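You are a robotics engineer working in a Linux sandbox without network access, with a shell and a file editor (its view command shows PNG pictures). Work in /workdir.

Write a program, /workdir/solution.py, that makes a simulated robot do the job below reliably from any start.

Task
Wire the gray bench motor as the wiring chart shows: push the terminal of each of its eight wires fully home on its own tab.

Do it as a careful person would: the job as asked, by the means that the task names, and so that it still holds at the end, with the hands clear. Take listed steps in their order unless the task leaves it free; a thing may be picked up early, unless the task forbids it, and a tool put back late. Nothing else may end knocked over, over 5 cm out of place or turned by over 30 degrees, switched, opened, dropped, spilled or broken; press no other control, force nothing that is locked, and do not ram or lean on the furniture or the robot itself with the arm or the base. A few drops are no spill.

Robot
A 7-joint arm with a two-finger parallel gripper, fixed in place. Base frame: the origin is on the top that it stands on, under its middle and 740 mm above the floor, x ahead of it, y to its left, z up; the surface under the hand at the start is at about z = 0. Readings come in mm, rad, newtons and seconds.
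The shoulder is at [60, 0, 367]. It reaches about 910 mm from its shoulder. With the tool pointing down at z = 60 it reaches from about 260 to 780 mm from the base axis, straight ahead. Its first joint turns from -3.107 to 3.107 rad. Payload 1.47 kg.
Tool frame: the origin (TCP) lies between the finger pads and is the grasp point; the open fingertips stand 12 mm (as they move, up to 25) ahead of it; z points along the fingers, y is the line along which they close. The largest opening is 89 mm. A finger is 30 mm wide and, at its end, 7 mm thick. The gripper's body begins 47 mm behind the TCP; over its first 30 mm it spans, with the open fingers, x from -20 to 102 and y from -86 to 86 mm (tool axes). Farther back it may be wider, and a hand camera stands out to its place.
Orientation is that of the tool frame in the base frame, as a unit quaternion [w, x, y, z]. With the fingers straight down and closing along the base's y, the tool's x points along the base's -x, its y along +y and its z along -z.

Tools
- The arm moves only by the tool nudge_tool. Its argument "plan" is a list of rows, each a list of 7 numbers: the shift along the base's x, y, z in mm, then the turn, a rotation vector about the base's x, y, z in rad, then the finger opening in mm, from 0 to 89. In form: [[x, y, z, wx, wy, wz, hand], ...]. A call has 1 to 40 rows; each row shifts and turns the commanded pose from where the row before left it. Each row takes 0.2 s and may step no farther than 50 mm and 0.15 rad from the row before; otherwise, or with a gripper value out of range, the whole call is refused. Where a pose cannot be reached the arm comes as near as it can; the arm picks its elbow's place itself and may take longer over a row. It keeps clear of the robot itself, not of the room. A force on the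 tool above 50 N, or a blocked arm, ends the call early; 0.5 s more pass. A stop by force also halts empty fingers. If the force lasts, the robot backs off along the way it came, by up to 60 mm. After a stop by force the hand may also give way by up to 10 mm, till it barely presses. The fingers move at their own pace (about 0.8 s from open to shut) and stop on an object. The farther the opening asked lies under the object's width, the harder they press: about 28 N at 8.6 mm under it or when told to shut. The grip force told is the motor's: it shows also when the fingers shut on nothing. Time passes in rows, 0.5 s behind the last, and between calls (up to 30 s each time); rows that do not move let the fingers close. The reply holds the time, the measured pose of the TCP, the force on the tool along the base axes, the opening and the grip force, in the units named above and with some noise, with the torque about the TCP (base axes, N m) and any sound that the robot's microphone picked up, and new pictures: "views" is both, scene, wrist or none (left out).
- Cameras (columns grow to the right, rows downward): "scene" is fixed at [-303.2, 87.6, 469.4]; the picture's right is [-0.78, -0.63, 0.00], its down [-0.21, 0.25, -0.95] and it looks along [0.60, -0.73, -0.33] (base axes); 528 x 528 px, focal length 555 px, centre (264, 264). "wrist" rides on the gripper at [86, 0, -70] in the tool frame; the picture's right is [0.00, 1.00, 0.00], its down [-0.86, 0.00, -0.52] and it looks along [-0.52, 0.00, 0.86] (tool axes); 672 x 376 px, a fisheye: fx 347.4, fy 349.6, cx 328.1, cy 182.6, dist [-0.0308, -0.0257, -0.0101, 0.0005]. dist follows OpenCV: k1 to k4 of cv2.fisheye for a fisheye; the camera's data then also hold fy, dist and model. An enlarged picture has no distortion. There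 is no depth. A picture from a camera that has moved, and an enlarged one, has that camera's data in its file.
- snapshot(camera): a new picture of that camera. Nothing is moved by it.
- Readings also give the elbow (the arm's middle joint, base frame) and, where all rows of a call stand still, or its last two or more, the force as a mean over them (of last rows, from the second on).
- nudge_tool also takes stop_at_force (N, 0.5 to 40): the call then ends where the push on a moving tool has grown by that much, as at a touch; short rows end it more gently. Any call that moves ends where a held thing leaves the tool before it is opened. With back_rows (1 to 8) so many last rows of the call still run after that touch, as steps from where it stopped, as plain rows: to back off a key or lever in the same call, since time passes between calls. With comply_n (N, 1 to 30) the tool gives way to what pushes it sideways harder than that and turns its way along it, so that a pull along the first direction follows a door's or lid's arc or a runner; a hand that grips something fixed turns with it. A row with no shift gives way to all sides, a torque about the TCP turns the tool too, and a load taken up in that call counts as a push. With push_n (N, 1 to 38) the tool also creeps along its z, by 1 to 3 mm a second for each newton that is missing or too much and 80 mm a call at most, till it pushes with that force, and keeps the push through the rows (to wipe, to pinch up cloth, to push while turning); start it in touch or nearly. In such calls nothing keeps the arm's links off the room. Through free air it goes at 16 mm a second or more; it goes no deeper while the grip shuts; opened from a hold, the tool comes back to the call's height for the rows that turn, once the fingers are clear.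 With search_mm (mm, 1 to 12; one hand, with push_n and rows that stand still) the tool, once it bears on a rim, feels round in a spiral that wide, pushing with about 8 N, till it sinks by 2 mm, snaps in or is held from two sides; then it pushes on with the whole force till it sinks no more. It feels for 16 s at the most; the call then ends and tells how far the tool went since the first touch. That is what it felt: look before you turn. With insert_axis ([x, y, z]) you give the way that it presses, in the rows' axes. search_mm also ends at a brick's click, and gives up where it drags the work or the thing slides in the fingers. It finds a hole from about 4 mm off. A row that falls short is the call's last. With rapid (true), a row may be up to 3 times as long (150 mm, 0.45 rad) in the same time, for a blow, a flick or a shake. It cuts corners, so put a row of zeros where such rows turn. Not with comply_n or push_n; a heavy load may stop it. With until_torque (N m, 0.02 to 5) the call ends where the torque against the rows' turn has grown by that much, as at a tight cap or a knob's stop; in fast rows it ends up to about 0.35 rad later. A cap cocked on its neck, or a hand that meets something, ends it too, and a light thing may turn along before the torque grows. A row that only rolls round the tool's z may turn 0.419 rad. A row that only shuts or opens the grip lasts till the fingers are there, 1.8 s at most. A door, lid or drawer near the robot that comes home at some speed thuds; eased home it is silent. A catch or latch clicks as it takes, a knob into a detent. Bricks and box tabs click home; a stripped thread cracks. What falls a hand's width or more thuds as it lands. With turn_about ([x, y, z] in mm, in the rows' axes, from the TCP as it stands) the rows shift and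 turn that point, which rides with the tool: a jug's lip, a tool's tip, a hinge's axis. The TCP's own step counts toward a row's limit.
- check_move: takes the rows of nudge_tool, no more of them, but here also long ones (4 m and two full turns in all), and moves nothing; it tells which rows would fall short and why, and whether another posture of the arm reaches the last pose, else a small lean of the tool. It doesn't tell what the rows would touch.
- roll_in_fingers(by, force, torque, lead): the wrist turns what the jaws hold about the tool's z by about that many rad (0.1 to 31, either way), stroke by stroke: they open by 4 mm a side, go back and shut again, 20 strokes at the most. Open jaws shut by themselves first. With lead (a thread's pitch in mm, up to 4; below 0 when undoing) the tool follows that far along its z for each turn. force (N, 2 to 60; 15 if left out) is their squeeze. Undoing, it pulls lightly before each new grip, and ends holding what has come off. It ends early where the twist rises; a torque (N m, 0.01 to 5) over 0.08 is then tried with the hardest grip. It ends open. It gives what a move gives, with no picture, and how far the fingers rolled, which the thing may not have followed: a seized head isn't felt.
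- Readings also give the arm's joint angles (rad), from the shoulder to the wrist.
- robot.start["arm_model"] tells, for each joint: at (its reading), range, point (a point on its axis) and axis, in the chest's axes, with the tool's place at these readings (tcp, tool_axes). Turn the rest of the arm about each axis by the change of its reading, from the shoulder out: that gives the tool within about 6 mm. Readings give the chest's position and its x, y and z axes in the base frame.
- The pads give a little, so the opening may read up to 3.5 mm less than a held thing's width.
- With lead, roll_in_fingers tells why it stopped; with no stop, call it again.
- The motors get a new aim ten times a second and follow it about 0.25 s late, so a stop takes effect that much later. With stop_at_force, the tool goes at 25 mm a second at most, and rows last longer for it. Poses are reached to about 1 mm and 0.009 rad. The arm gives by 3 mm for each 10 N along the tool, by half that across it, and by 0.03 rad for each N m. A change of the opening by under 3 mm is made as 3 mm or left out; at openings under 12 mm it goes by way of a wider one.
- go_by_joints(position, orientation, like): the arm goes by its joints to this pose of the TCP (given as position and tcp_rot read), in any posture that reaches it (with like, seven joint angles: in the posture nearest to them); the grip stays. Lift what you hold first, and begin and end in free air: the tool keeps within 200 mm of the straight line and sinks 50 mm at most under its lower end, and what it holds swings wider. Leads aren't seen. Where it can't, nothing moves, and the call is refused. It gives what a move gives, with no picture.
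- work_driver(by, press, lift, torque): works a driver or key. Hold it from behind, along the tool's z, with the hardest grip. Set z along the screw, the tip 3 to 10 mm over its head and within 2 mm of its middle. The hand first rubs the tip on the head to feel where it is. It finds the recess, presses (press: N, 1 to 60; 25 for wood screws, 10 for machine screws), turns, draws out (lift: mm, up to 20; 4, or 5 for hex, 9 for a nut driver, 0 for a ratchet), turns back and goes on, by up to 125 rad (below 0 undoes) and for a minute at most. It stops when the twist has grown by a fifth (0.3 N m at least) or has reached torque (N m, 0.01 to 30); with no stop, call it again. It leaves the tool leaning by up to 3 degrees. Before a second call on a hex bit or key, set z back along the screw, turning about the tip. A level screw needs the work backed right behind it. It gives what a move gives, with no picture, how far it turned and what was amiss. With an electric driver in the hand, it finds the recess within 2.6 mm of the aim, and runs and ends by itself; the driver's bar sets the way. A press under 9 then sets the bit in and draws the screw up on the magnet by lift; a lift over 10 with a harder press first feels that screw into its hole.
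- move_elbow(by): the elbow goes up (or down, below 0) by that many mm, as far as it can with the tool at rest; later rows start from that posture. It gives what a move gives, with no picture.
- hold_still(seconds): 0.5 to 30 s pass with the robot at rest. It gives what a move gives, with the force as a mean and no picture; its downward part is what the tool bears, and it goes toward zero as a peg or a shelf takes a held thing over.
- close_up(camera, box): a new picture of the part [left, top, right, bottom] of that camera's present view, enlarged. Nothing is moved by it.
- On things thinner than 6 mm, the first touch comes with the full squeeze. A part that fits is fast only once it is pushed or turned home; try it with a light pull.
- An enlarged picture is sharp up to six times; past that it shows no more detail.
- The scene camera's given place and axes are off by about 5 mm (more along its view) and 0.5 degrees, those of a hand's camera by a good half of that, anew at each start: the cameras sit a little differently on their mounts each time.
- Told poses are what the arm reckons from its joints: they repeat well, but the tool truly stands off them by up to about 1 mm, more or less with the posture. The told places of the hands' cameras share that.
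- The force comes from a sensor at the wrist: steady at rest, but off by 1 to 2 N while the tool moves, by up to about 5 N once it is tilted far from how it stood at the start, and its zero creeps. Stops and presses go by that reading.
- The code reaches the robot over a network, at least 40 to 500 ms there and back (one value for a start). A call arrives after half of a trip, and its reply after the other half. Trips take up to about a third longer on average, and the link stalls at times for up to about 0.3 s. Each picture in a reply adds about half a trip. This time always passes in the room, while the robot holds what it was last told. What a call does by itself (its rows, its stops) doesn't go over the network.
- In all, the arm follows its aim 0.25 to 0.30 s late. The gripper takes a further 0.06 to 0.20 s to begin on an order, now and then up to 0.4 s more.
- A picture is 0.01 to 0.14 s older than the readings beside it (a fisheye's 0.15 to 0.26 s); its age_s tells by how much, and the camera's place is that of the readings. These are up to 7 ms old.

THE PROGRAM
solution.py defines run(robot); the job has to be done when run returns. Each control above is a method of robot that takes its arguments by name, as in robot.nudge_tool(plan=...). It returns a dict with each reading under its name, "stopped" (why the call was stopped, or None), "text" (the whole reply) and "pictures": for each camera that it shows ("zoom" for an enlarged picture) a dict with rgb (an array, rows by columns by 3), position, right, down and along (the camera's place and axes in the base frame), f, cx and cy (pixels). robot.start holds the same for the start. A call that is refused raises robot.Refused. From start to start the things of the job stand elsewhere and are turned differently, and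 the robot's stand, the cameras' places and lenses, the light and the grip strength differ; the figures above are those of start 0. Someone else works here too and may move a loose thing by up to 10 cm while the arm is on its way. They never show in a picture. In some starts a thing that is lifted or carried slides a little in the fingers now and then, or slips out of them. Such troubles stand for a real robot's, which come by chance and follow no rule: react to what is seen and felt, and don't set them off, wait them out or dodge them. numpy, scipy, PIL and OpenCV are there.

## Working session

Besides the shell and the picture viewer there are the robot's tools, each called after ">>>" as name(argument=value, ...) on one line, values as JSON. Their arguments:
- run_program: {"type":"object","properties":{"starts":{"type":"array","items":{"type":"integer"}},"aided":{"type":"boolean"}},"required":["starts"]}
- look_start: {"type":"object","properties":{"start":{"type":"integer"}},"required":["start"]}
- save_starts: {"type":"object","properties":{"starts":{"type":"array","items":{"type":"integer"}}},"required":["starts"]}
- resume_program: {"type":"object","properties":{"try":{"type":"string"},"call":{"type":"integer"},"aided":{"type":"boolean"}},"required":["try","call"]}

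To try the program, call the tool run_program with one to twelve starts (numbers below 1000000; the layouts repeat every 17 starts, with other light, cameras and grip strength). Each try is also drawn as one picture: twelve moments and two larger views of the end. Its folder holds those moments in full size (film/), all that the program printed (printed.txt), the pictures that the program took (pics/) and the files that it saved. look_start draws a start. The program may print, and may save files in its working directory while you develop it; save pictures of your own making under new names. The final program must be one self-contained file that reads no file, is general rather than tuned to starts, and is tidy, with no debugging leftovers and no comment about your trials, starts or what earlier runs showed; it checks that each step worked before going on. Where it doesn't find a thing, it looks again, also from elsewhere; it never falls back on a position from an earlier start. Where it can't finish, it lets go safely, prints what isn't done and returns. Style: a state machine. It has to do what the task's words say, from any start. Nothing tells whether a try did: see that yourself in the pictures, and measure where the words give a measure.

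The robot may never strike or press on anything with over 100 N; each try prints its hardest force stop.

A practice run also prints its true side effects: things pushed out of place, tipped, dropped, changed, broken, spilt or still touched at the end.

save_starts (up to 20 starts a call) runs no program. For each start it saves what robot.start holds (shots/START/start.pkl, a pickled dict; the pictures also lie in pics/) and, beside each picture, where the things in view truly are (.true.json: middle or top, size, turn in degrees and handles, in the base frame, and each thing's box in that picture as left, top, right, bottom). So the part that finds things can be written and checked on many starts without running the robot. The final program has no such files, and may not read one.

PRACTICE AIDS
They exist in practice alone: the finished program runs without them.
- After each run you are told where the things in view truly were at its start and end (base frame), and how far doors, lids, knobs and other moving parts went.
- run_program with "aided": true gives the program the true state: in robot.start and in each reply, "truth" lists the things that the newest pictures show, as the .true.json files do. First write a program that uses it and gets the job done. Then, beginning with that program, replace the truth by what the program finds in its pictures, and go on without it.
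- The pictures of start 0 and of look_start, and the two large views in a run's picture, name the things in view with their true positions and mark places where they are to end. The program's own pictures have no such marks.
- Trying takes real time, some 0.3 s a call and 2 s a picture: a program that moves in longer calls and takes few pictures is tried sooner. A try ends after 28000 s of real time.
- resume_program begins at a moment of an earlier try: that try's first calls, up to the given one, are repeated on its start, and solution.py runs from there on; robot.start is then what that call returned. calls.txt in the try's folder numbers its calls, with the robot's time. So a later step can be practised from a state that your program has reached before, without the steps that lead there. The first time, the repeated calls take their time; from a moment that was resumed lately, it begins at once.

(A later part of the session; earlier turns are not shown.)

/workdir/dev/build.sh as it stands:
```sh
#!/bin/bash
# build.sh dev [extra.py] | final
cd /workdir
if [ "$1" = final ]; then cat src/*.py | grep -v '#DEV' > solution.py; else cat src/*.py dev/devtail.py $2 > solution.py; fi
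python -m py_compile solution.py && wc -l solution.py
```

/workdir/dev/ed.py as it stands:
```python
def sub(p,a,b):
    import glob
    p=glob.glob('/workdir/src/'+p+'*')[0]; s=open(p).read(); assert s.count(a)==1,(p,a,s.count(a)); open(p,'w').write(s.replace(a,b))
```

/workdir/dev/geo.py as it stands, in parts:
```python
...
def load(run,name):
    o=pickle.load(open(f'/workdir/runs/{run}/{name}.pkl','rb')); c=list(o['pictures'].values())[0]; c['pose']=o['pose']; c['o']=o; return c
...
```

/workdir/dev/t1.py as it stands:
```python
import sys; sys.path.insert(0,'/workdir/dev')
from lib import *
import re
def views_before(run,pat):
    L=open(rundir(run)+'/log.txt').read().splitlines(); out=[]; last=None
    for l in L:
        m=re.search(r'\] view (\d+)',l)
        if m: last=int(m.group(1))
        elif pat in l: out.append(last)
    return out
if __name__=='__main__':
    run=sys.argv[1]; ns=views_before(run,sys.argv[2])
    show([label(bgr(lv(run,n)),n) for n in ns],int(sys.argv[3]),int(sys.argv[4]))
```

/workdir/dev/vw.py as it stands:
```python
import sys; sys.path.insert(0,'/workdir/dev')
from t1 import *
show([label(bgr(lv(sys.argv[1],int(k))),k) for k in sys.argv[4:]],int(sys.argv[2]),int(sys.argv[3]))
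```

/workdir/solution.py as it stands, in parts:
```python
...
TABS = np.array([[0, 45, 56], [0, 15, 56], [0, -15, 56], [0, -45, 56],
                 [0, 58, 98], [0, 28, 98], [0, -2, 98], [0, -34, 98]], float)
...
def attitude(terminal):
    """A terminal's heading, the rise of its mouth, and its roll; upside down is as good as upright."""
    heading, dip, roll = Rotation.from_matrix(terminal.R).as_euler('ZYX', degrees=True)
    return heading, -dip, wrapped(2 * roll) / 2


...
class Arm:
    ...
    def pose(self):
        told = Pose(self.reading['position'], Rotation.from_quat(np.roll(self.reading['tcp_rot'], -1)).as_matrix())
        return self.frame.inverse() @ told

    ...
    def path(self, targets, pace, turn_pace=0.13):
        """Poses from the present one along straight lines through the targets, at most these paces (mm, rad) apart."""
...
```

```bash
cd /workdir; cat dev/devtail.py; sed -n 36,90p runs/053_start483/log.txt | cut -c1-200
```

```text
# ---- development wrapper
import pickle as _pk, traceback as _tb, time as _tm
_LOG = open('log.txt', 'w', buffering=1)
_ST = dict(n=0, job=None, calls=0)
np.set_printoptions(suppress=True, precision=2, linewidth=200)
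def note(*a):
    j = _ST['job']
    print(f"[{j.arm.reading['time_s'] if j else 0:.0f}s c{_ST['calls']}]", *a, file=_LOG)
class _Rec:
    def __init__(s, r): s._r = r; s.start = r.start; s.Refused = r.Refused; s.truth = r.start.get('truth')
    def __getattr__(s, k):
        f = getattr(s._r, k)
        def g(**kw):
            o = f(**kw); _ST['calls'] += 1
            if o.get('truth') and o.get('pictures'): s.truth = o['truth']
            if k == 'nudge_tool' and _ST['job']:
                a = _ST['job'].arm; a.reading = o; P = a.pose
                print(f"   c{_ST['calls']} n{len(kw['plan'])} w{kw['plan'][-1][6]:.0f}", P.p.round(1), f"yaw{bearing(-P.R[:,0]):.1f} tilt{np.degrees(np.arcsin(-P.R[2,0])):.1f}", 'F', a.force.round(1), o['width'], o['grip_force'], "j%.1f,%.1f,%.1f,%.1f"%tuple(o['joint angles'][k] for k in (2,4,5,6)), o.get('heard') or '', (o['stopped'] or '')[:70], file=_LOG)
            return o
        return g
_view = Arm.zoom
def _rview(self, points):
    v = _view(self, points); _ST['n'] += 1; picture = v.picture
    _pk.dump(dict(picture=picture, camera=(v.camera.p, v.camera.R), tool=(v.tool.p, v.tool.R), opening=v.opening, frame=(self.frame.p, self.frame.R), mount=self.mount, truth=self.robot.truth), open(f"v{_ST['n']:03d}.pkl", 'wb'))
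    note('view', _ST['n'])
    return v
Arm.zoom = _rview
def run(robot):
    j = Job(_Rec(robot)); _ST['job'] = j
    try:
        (DEVMAIN if 'DEVMAIN' in globals() else Job.run)(j)
    except Exception:
        note(_tb.format_exc()); print(_tb.format_exc()[-600:])
    note('END cpu', _tm.process_time())
_NAMES='yellow brown red orange black white blue green'.split()
def dev_truth(j, view):
    t=[t for t in (j.robot.truth or []) if t['name']==_NAMES[j.tab]+' spade terminal']
    if not t: return None
    return 'TRUE', (j.arm.frame @ view.tool).inverse()(t[0]['centre']), t[0]['tilt']
def dev_look(j):
    v=j.arm.look(j.arm.pose(corners((-32, 25, -40, 40, 15, 28)))); note('devlook', dev_truth(j, v))
def dev_grasp(g):
    return g and (g.kind, round(g.cost), float(g.opening), g.hold.p.round(1).tolist(), g.tool.R[:2, 2].round(2).tolist())
[39s c50] view 12
   c52 n6 w89 [-52.4  84.7 220. ] yaw-0.1 tilt-25.2 F [0.2 0.3 0.1] 88.9 0.0 j-0.0,-0.3,1.2,2.4  
[42s c54] view 13
   c56 n6 w89 [-195.    -0.   195.1] yaw0.1 tilt7.0 F [-0.1  0.3 -0. ] 88.9 0.1 j-0.1,0.2,0.8,1.6  
[46s c58] view 14
[46s c58] loose {2: (-52, -68, 3, 88, 0, 0), 3: (-82, -45, 3, 85, 0, 0), 1: (-113, -54, 3, 91, 0, 0), 0: (-191, -57, 3, 83, 0, 0), 5: (-73, 91, 3, -87, 0, 0), 4: (-110, 103, 3, -90, 0, 0), 6: (-143, -
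[46s c58] == choose None
[46s c59] plan 2 plug in 170 ('sides', 35, 17.0, [-12.0, 0.0, 24.2], [0.12, -0.01])
[46s c59] == approach 2
   c60 n13 w17 [-70.8 -79.6 184.6] yaw87.8 tilt0.4 F [0.3 0.1 0.2] 16.5 0.2 j0.2,-0.1,1.0,0.5  
   c61 n20 w17 [-63.2 -79.7  88.8] yaw87.2 tilt-0.0 F [-0.3 -0.   0. ] 16.5 0.1 j0.2,-0.1,0.7,0.4  
[58s c63] view 15
[58s c63] close look [-52.73 -67.89   3.3 ] 88.3 [-0.35  0.44  0.  ] [0.93 0.93] free [-52.76 -68.     3.32] [89.  1.  2.] [0.94 0.92]
[58s c64] replan 2 True ('sides', 33, 17.0, [-12.0, 0.0, 24.2], [0.12, -0.0])
[58s c64] == part_wires 2
   c65 n11 w17 [-57.4 -79.6  38.5] yaw88.4 tilt0.1 F [-0.2  0.2 -0.2] 16.5 0.0 j0.2,-0.1,0.6,0.4  
[62s c65] == pick 2
   c67 n4 w17 [-55.9 -79.3  28.6] yaw88.4 tilt0.1 F [-0.2  0.4 -0.5] 16.5 0.1 j0.2,-0.1,0.6,0.4  
   c68 n10 w17 [-56.  -79.7  25.9] yaw88.3 tilt0.1 F [-0.3  0.2  0.3] 16.5 0.0 j0.2,-0.1,0.6,0.4  stopped in row 8: the force on the tool changed by as much as was aske
   c69 n1 w17 [-56.  -79.7  25.9] yaw88.3 tilt0.1 F [-0.3  0.3  0.1] 16.5 0.0 j0.2,-0.1,0.6,0.4  
[67s c69] down [ 0.06  0.08 -1.35]
   c70 n1 w0 [-55.9 -79.6  25.9] yaw87.7 tilt0.1 F [-0.2  0.1  0.2] 10.8 28.2 j0.2,-0.1,0.6,0.4  
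[68s c70] == lift 2
[68s c70] sidestep [0. 0. 0.]
   c71 n8 w0 [-60.  -79.8  56.2] yaw87.7 tilt0.1 F [-0.3 -0.3 -0.6] 10.8 27.8 j0.2,-0.1,0.7,0.4  
[72s c73] view 16
[72s c73] agreement 0.89 [-0.75  0.    0.  ] [-0.  0.]
[72s c73] hold [-12.     0.    22.85] [-11.25   0.    22.85] 10.8 ('TRUE', array([-11.2 ,  -0.06,  22.39]), 90)
[72s c73] == carry 2
   c74 n34 w0 [-46.8 -15.1  76.8] yaw0.4 tilt3.7 F [-0.5 -0.  -0.2] 11.2 27.7 j-0.1,0.2,0.6,1.9  
[82s c76] view 17
[82s c76] agreement 0.86 [0. 0. 0.] [-0.  0.]
[82s c76] hold [-11.25   0.    22.85] [-11.25   0.    22.85] 11.2 ('TRUE', array([-11.93,  -0.47,  22.96]), 94)
[82s c76] == push 2
   c77 n2 w0 [-40.4 -15.2  78.3] yaw-0.2 tilt4.2 F [-0.3 -0.   0. ] 11.2 27.4 j-0.1,0.2,0.6,1.9  
   c79 n8 w0 [-32.2 -15.4  78.3] yaw-0.4 tilt3.7 F [-9.4  2.8  2.8] 10.8 28.0 j-0.1,0.2,0.6,1.9  
   c80 n3 w0 [-31.4 -15.1  78.3] yaw-0.4 tilt3.6 F [-10.9   0.6   0.9] 10.8 27.4 j-0.1,0.2,0.6,1.9  
   c81 n3 w0 [-31.  -15.3  78.3] yaw-0.0 tilt3.4 F [-14.9   0.8   0.4] 10.8 28.4 j-0.1,0.2,0.6,1.9  
   c82 n3 w0 [-30.5 -15.4  78.1] yaw-0.2 tilt3.9 F [-17.3  -0.2  -0.5] 10.8 28.1 j-0.1,0.2,0.6,1.9  
   c83 n3 w0 [-25.  -15.3  78.9] yaw0.1 tilt4.1 F [-16.2   0.7  -1. ] 10.8 27.6 j-0.1,0.2,0.6,1.9 snap 
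   c84 n4 w0 [-25.  -15.2  78.9] yaw-0.0 tilt4.2 F [-3.   0.3 -0.1] 10.8 28.2 j-0.1,0.2,0.6,1.9  
   c85 n1 w0 [-25.3 -15.2  78.8] yaw0.1 tilt4.5 F [ 3.  -1.7 -2.3] 10.8 27.8 j-0.1,0.2,0.6,1.9  
[95s c85] pushed True [ 1.04 -0.16  0.73] pull 6.0 0.3 [ 3.  -1.7 -2.3]
   c86 n1 w0 [-25.2 -15.2  78.9] yaw-0.0 tilt4.2 F [-2.2  0.5  0.3] 10.8 28.4 j-0.1,0.2,0.6,1.9  
[96s c86] == release 2
   c87 n1 w17 [-24.4 -15.1  78.9] yaw-0.0 tilt4.2 F [-0.9  0.4 -0.1] 16.7 0.0 j-0.1,0.2,0.6,1.9  
   c88 n12 w17 [-52.5 -15.  117. ] yaw-0.0 tilt4.2 F [-0.5  0.2 -0.3] 16.7 0.0 j-0.1,0.2,0.7,1.8  
[100s c88] == withdraw 2
   c90 n13 w17 [-57.6 -14.7 179.8] yaw-0.0 tilt4.2 F [-0.3  0.2 -0.2] 16.7 0.0 j-0.2,0.2,0.8,1.9  
   c91 n1 w17 [-62.2 -15.4 184.4] yaw-0.0 tilt-0.2 F [-0.1  0.1 -0.7] 16.7 0.2 j-0.1,0.1,0.9,1.9  
[104s c91] == survey 2
   c93 n4 w89 [-51.7 -84.8 219.4] yaw-0.2 tilt-25.0 F [ 0.2  0.2 -0. ] 88.9 0.0 j-0.3,-0.2,1.4,2.1  
[107s c95] view 18
   c97 n6 w89 [-52.7  85.4 220.7] yaw-0.2 tilt-24.8 F [0.5 0.1 0.4] 88.9 0.1 j-0.3,-0.2,1.2,2.3  
[110s c99] view 19
```

```bash
cd /workdir; python dev/vw.py 053_start483 3 520 64 65 66 && echo ok
```

```text
ok
```

View /workdir/v/a.png

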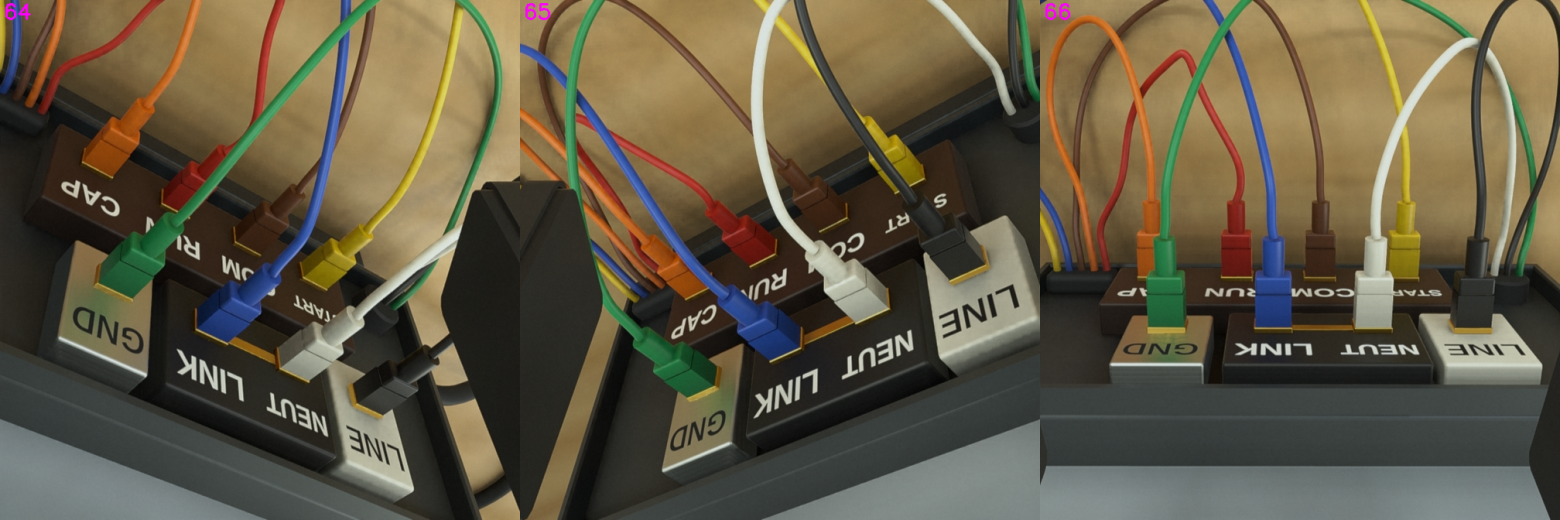

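```bash
cd /workdir; cat > dev/fin.py <<'E'
import sys,glob,pickle,numpy as np
N='yellow brown red orange black white blue green'.split()
for d in sorted(glob.glob('/workdir/runs/'+sys.argv[1])):
    vs=sorted(glob.glob(d+'/v*.pkl'))[-3:]
    T={}
    for v in vs:
        for t in pickle.load(open(v,'rb'))['truth'] or []:
            if t['name'].endswith('spade terminal'): T[t['name'].split()[0]]=t
    if len(T)<8: print(d[-12:], 'only',list(T)); continue
    c=np.array([T[n]['centre'] for n in N]); ax=int(np.argmin(np.ptp(c[:,:2],axis=0)))
    print(d[-12:], c[:,ax].round(2).tolist(), c[:,2].round(1).tolist(), [T[n]['tilt'] for n in N])
E
python dev/fin.py '053*'; python dev/fin.py '046*'
```

```text
053_start482 [346.0, 346.0, 346.0, 346.0, 346.0, 346.0, 346.0, 346.0] [56.0, 56.0, 56.0, 56.0, 98.0, 98.0, 98.0, 98.0] [92, 90, 89, 90, 90, 90, 89, 90]
053_start483 [346.0, 346.0, 346.0, 346.0, 346.0, 346.0, 346.0, 346.0] [56.0, 56.0, 56.0, 56.0, 98.0, 98.0, 98.0, 98.0] [90, 92, 88, 91, 90, 89, 89, 89]
053_start484 [296.0, 296.0, 296.0, 296.0, 296.0, 296.0, 296.0, 296.0] [56.0, 56.0, 56.0, 56.0, 98.0, 98.0, 98.0, 98.0] [90, 90, 89, 91, 89, 90, 90, 90]
053_start488 [296.0, 296.0, 296.0, 296.0, 296.0, 296.0, 296.0, 296.0] [56.0, 56.0, 56.0, 56.0, 98.0, 98.0, 98.0, 98.0] [90, 91, 91, 90, 89, 90, 89, 89]
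053_start490 [346.0, 346.0, 346.0, 346.0, 346.0, 346.0, 346.0, 346.0] [56.0, 56.0, 56.0, 56.0, 98.0, 98.0, 98.0, 98.0] [91, 90, 91, 89, 90, 90, 89, 89]
053_start491 [346.0, 346.0, 346.0, 346.0, 346.0, 346.0, 346.0, 346.0] [56.0, 56.0, 56.0, 56.0, 98.0, 98.0, 98.0, 98.0] [89, 92, 90, 91, 89, 89, 90, 90]
053_start492 [296.0, 296.0, 296.0, 296.0, 296.0, 296.0, 296.0, 296.0] [56.0, 56.0, 56.0, 56.0, 98.0, 98.0, 98.0, 98.0] [90, 89, 91, 90, 91, 89, 90, 90]
053_start493 [246.0, 246.0, 246.0, 246.0, 246.0, 246.0, 246.0, 246.0] [56.0, 56.0, 56.0, 56.0, 98.0, 98.0, 98.0, 98.0] [91, 89, 90, 91, 90, 90, 89, 90]
053_start495 [295.0, 295.0, 295.0, 295.0, 295.0, 295.0, 295.0, 295.0] [56.0, 56.0, 56.0, 56.0, 98.0, 98.0, 98.0, 98.0] [89, 89, 91, 91, 89, 90, 90, 89]
053_start497 [296.0, 296.0, 296.0, 296.0, 296.0, 296.0, 296.0, 296.0] [56.0, 56.0, 56.0, 56.0, 98.0, 98.0, 98.0, 98.0] [90, 92, 90, 90, 89, 88, 89, 90]
053_start508 [346.0, 346.0, 346.0, 346.0, 346.0, 346.0, 346.0, 346.0] [56.0, 56.0, 56.0, 56.0, 98.0, 98.0, 98.0, 98.0] [90, 89, 91, 91, 89, 90, 90, 90]
053_start509 [296.0, 296.0, 296.0, 296.0, 296.0, 296.0, 296.0, 296.0] [56.0, 56.0, 56.0, 56.0, 98.0, 98.0, 98.0, 98.0] [90, 91, 91, 90, 90, 88, 92, 90]
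046_start405 [346.0, 346.0, 346.0, 346.0, 346.0, 346.0, 346.0, 346.0] [56.0, 56.0, 56.0, 56.0, 98.0, 98.0, 98.0, 98.0] [90, 90, 90, 91, 89, 89, 90, 89]
046_start406 [346.0, 346.0, 325.0, 346.0, 239.0, 262.0, 222.0, 191.0] [56.0, 56.0, 6.0, 56.0, 3.0, 4.0, 3.0, 3.0] [91, 90, 98, 90, 90, 94, 90, 90]
046_start407 [296.0, 296.0, 296.0, 296.0, 296.0, 296.0, 296.0, 296.0] [56.0, 56.0, 56.0, 56.0, 98.0, 98.0, 98.0, 98.0] [90, 90, 90, 90, 89, 91, 90, 90]
046_start408 [246.0, 246.0, 246.0, 246.0, 246.0, 246.0, 246.0, 246.0] [56.0, 56.0, 56.0, 56.0, 98.0, 98.0, 98.0, 98.0] [91, 90, 90, 91, 90, 89, 91, 90]
046_start409 [346.0, 346.0, 346.0, 346.0, 346.0, 346.0, 346.0, 346.0] [56.0, 56.0, 56.0, 56.0, 98.0, 98.0, 98.0, 98.0] [90, 90, 91, 90, 90, 90, 90, 90]
046_start410 [295.0, 295.0, 295.0, 295.0, 295.0, 295.0, 295.0, 295.0] [56.0, 56.0, 56.0, 56.0, 98.0, 98.0, 98.0, 98.0] [90, 90, 91, 90, 89, 88, 89, 91]
046_start411 [346.0, 346.0, 346.0, 346.0, 346.0, 346.0, 346.0, 346.0] [56.0, 56.0, 56.0, 56.0, 98.0, 98.0, 98.0, 98.0] [91, 88, 89, 91, 89, 91, 90, 91]
046_start412 [296.0, 296.0, 296.0, 296.0, 296.0, 296.0, 296.0, 296.0] [56.0, 56.0, 56.0, 56.0, 98.0, 98.0, 98.0, 98.0] [89, 89, 91, 90, 90, 91, 89, 90]
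046_start413 [346.0, 346.0, 346.0, 346.0, 346.0, 346.0, 346.0, 346.0] [56.0, 56.0, 56.0, 56.0, 98.0, 98.0, 98.0, 98.0] [91, 89, 89, 90, 90, 90, 89, 90]
046_start414 [346.0, 346.0, 346.0, 346.0, 346.0, 346.0, 346.0, 346.0] [56.0, 56.0, 56.0, 56.0, 98.0, 98.0, 98.0, 98.0] [90, 92, 90, 89, 90, 91, 90, 89]
046_start415 [346.0, 346.0, 346.0, 346.0, 346.0, 346.0, 346.0, 346.0] [56.0, 56.0, 56.0, 56.0, 98.0, 98.0, 98.0, 98.0] [91, 90, 90, 91, 89, 90, 90, 90]
046_start416 [296.0, 296.0, 296.0, 296.0, 296.0, 296.0, 296.0, 296.0] [56.0, 56.0, 56.0, 56.0, 98.0, 98.0, 98.0, 98.0] [89, 92, 90, 90, 90, 92, 90, 89]
```

```bash
cd /workdir; cat dev/es.py; python dev/sm.py '04[3-6]*' | grep -c "ends"; python dev/sm.py '04[3-6]*' | grep "ends" | cut -c1-110;  python dev/sm.py '05[23]*' | grep "ends" | cut -c1-110; sed -n '/== pick 5/,/== survey/p' runs/053_start491/log.txt | head -24 | cut -c1-190
```

```text
import glob,re,sys,collections
rows=[]
for d in sorted(sum([glob.glob('runs/'+p) for p in sys.argv[1:]],[])):
    try: L=open(d+'/log.txt').read().split('\n')
    except: continue
    if any('INJECT' in l for l in L): continue
    cur=None
    for l in L:
        m=re.search(r"\] replan (\d) \w+ \('(\w+)', (\d+), (\S+), \[(.*?)\], \[(.*?)\]",l)
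        if m:
            cur=None
            if m[2]=='ends':
                cur=dict(run=d[5:],lay=int(d.split('start')[1])%17,tab=int(m[1]),cost=int(m[3]),lean=round(sum(float(x)**2 for x in m[6].split(','))**.5,1),res='miss',w=None); rows.append(cur)
        if cur:
            m=re.match(r'\s+c\d+ n1 w\d+ .*\] (\S+) (\S+) j',l)
            if m and cur['w'] is None and cur.get('down'): cur['w']=(float(m[1]),float(m[2]))
            if '] down' in l: cur['down']=1
            if '== set_down' in l: cur['res']='ok'
            if 'BLOCKED' in l and cur['res']=='ok': cur['res']='drop'
            if '== survey' in l: cur=None
for k in ('lean','tab','lay'):
    c=collections.defaultdict(collections.Counter)
    for r in rows: c[r[k]][r['res']]+=1
    print(k,{a:dict(b) for a,b in sorted(c.items())})
for r in rows:
    if r['res']!='ok': print(*r.values())
47
c91 v19 t2 move ends98 w35 x10 lean0.5,0.03 down0.81 rest-58,-54
c120 v23 t2 look0.63/0.95 move ends70 w35 x9 lean0.21,-0.03 rest-58,-150
c59 v15 t5 move ends66 w35 x10 lean0.31,0.03 rest-94,60
c88 v19 t2 move ends95 w35 x11 lean0.41,0.0 rest-52,-96
c117 v23 t2 move ends68 w35 x10 lean0.2,0.04 rest-64,0
c59 v15 t5 move ends70 w35 x10 lean0.31,-0.0 rest-70,96 BLOCKED F7
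c87 v19 t5 move ends158 w35 x10 lean0.31,-0.02 rest-70,96
c116 v23 t2 move ends65 w35 x10 lean0.21,-0.03 rest-82,0
c59 v15 t5 move ends67 w35 x10 lean0.31,0.02 rest-94,72
c88 v19 t2 move ends101 w35 x10 lean0.5,-0.0 rest-64,-102
c60 v15 t5 move ends72 w35 x10 lean0.31,-0.03 rest-82,90
c120 v23 t2 move ends70 w35 x11 lean0.41,0.03 BLOCKED F4
c149 v27 t2 move ends160 w35 x11 lean0.41,0.03 rest-70,-90
c74 v18 t2 move ends74 w35 x10 lean0.21,0.03 rest-76,6 BLOCKED F20
c59 v15 t5 move ends64 w35 x10 lean0.21,0.01 rest-82,90
c118 v23 t2 move ends67 w35 x10 lean0.31,0.04 rest-82,-36
c91 v19 t2 move ends105 w35 x10 lean0.5,0.03
c117 v23 t2 move ends180 w35 x10 lean0.5,0.05 rest-70,-150
c122 v23 t2 move ends63 w35 x10 lean0.21,0.02 rest-76,6
c60 v15 t5 move ends69 w35 x10 lean0.31,-0.01 rest-58,108
c122 v23 t2 move ends72 w35 x11 lean0.4,-0.05 rest-82,-18
c59 v15 t5 move ends66 w35 x10 lean0.31,0.03 rest-94,72
c88 v19 t2 move ends92 w35 x11 lean0.41,-0.0 rest-64,-102
c59 v15 t2 move ends76 w35 x10 lean0.31,0.04 rest-76,-6
c90 v19 t2 move ends97 w35 x10 lean0.5,0.03 rest-70,-150
c74 v18 t5 move ends73 w35 x10 lean0.31,-0.0 rest-70,102
c103 v22 t2 move ends63 w35 x10 lean0.21,-0.03 rest-82,6
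c178 v32 t3 move ends71 w35 x10 lean0.21,0.01 sweep-6,0 rest-82,-66
c59 v15 t5 move ends66 w35 x10 lean0.31,0.03 rest-94,72
c88 v19 t2 move ends95 w35 x11 lean0.41,-0.0
c114 v23 t2 move ends185 w35 x10 lean0.38,0.14 down0.93
c140 v27 t2 look0.68/0.95 move ends272 w35 x9 lean0.47,0.17 short [-56.96 -87.99 81.34] [-58.38 -90.16 85.55]
c168 v31 t2 look0.67/0.97 move ends362 w35 x9 lean0.39,0.12 down1.53 short [-48.14 -82.82 85.54] [-46.94 -85.9
c197 v35 t2 look0.62/0.96 move ends466 w35 x9 lean0.49,0.11 down1.42 short [-53.44 -82.6 80.84] [-54.68 -84.92
c59 v15 t5 move ends70 w35 x10 lean0.31,-0.02 rest-76,96
c119 v23 t2 move ends70 w35 x11 lean0.41,0.03 short [-57.6 -26.88 84.9 ] [-58.75 -26.85 90.38]
c148 v27 t2 move ends160 w35 x11 lean0.41,0.03 rest-70,-96
c59 v15 t5 move ends64 w35 x10 lean0.21,-0.02 rest-76,96
c59 v15 t2 move ends75 w35 x10 lean0.31,0.04 rest-76,-6
c59 v15 t5 move ends63 w35 x10 lean0.21,0.01 down1.03 rest-70,96
c119 v23 t2 move ends67 w35 x10 lean0.31,0.04 down1.44 rest-76,-36
c91 v19 t2 move ends101 w35 x10 lean0.5,0.03 down1.27 rest-70,-150
c176 v31 t2 look0.48/0.93 move ends57 w35 x-0 lean0.05,0.02 rest-64,-90
c401 v62 t4 move ends63 w35 x-7 lean-0.07,-0.0 rest-112,114
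c121 v23 t2 move ends70 w35 x10 lean0.31,0.03 rest-76,6
c60 v15 t5 move ends64 w35 x10 lean0.21,-0.02 rest-58,114
c120 v23 t2 move ends74 w35 x10 lean0.21,0.02 rest-64,-96
c153 v27 t5 move ends66 w35 x10 lean0.31,0.03 rest-94,72
c156 v27 t5 move ends73 w35 x10 lean0.31,-0.02 rest-76,96
c159 v27 t5 move ends68 w35 x10 lean0.31,-0.01 rest-58,108
c154 v27 t5 move ends66 w35 x10 lean0.31,0.03 rest-94,72
c91 v19 t5 move ends67 w35 x10 lean0.31,0.02 rest-94,72
c123 v23 t2 move ends63 w35 x10 lean0.21,0.02 rest-76,6
c59 v15 t5 move ends64 w35 x10 lean0.21,-0.02 rest-58,114
c119 v23 t2 move ends75 w35 x10 lean0.21,0.02 rest-76,6
c122 v23 t2 move ends67 w35 x10 lean0.31,-0.01 rest-82,-144 rest-70,-150 rest-76,-144 rest-70,-144 rest-88,-13
c59 v15 t5 move ends73 w35 x10 lean0.31,-0.0 rest-76,96
c88 v19 t2 move ends63 w35 x10 lean0.21,-0.03 rest-82,-6
c59 v15 t5 move ends67 w35 x10 lean0.31,0.03 rest-94,72 BLOCKED F14
c59 v15 t5 move ends70 w35 x10 lean0.31,-0.02 rest-70,102
c60 v15 t5 move ends64 w35 x10 lean0.21,-0.02 rest-76,96
c60 v15 t5 move ends64 w35 x10 lean0.21,0.01 rest-82,96
c119 v23 t2 move ends67 w35 x10 lean0.31,0.04 rest-82,-42
c59 v15 t5 move ends67 w35 x10 lean0.31,0.03 rest-94,72
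c60 v15 t5 move ends68 w35 x10 lean0.31,-0.02 rest-70,102
[66s c65] == pick 5
   c67 n7 w35 [-43.6  40.6  29.1] yaw5.1 tilt17.9 F [-1.   0.8  3.7] 35.4 0.5 j0.1,0.6,0.4,1.3  
[69s c67] down [-0.6  -0.45 -0.06]
   c68 n1 w22 [-43.4  39.9  29.4] yaw5.1 tilt18.0 F [-1.   1.1  4.4] 27.5 16.0 j0.1,0.6,0.4,1.3  
[71s c68] == set_down 5
[71s c68] rest [-94.   72.    3.3] -107
   c70 n16 w22 [-88.1  68.5  39.8] yaw-13.9 tilt18.0 F [-0.3  0.1 -0.1] 21.8 0.1 j0.2,0.8,0.2,1.4  stopped in row 14: the held thing left the tool; the commanded pose is
[75s c70] BLOCKED stopped in row 14: the held thing left the tool; the commanded pose is now the measured one
[75s c70] == let_go 5
   c71 n1 w22 [-87.9  68.3  39.8] yaw-13.8 tilt18.0 F [-0.1  0.  -0. ] 21.8 0.0 j0.2,0.8,0.2,1.4  
[76s c71] == withdraw 5
   c73 n13 w22 [-106.6   73.7   98.3] yaw-13.8 tilt18.0 F [-0.3  0.2  0.1] 21.8 0.0 j0.1,0.8,0.3,1.5  
   c74 n3 w22 [-126.6   78.7  185. ] yaw-14.0 tilt0.3 F [-0.5  0.6  0.2] 21.8 0.2 j-0.2,0.1,0.7,2.1  
[80s c74] == survey 5
[476s c327] == pick 5
   c329 n4 w17 [-78.6  68.2  28.9] yaw65.2 tilt0.2 F [-0.2  0.3  0. ] 16.7 0.1 j0.1,0.2,0.2,0.7  
   c330 n11 w17 [-78.6  68.2  26.8] yaw65.2 tilt0.3 F [-0.5  0.3  0.3] 16.7 0.7 j0.1,0.2,0.2,0.7  stopped in row 8: the force on the tool changed by as much as was aske
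   c331 n1 w17 [-78.5  68.2  26.8] yaw65.2 tilt0.2 F [-0.5  0.2  0.1] 16.7 0.4 j0.1,0.2,0.2,0.7  
[481s c331] down [ 0.17 -0.5  -0.55]
   c332 n1 w0 [-78.5  67.8  27. ] yaw65.3 tilt-0.2 F [-0.3  0.1  0.1] 10.9 28.2 j0.1,0.2,0.2,0.7  
[482s c332] == lift 5
[482s c332] sidestep [-12.   0.   0.]
   c333 n10 w0 [-93.4  69.3  57.2] yaw65.3 tilt-0.2 F [-0.   0.  -0.1] 10.9 27.5 j0.0,0.2,0.3,0.7  
[486s c335] view 52
```

```bash
cd /workdir; cat > /tmp/e.py <<'E'
import sys; sys.path.insert(0,'/workdir/dev')
from ed import sub
sub('70', """        self.inspected = set(self.seated)
        self.confirmed = {tab for tab, pose in found.items() if pose and np.hypot(*attitude(pose)[:2]) < 4.5
                          and depth - pose.p[0] < (0.8 if self.reseats[tab] else 0.5)}
""", """        self.inspected = set(self.seated)
        self.confirmed = {tab for tab, pose in found.items() if pose and np.hypot(*attitude(pose)[:2]) < 4.5
                          and depth - pose.p[0] < (0.8 if self.reseats[tab] or tab in self.confirmed else 0.5)}
""")
sub('70', """        self.hold = None
        self.inspected.discard(self.tab)
""", """        self.hold = None
        self.inspected.discard(self.tab)
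        self.confirmed.discard(self.tab)
""")
sub('70', """        if len(self.confirmed) == len(TABS):
""", """        if len(self.seated & self.confirmed) == len(TABS):
""")
E
python /tmp/e.py; dev/build.sh final; awk 'length>120{print FILENAME": "FNR": "length}' solution.py; grep -n "note(\|dev_\|_tb\|truth\|open(\|pickle" solution.py; python - <<'E'
import ast,collections,re
src=open('/workdir/solution.py').read(); t=ast.parse(src)
defs=set()
for n in ast.walk(t):
    if isinstance(n,(ast.FunctionDef,ast.ClassDef)): defs.add(n.name)
    if isinstance(n,ast.Name) and isinstance(n.ctx,ast.Store): defs.add(n.id)
    if isinstance(n,ast.Attribute) and isinstance(n.ctx,ast.Store): defs.add(n.attr)
    if isinstance(n,ast.alias): defs.add((n.asname or n.name).split('.')[0])
uses=collections.Counter()
for n in ast.walk(t):
    if isinstance(n,ast.Name) and isinstance(n.ctx,ast.Load): uses[n.id]+=1
    if isinstance(n,ast.Attribute) and isinstance(n.ctx,ast.Load): uses[n.attr]+=1
print('unused',[d for d in defs if not uses[d]])
E
```

```text
1734 solution.py
unused ['_', '__call__', '__matmul__']
```

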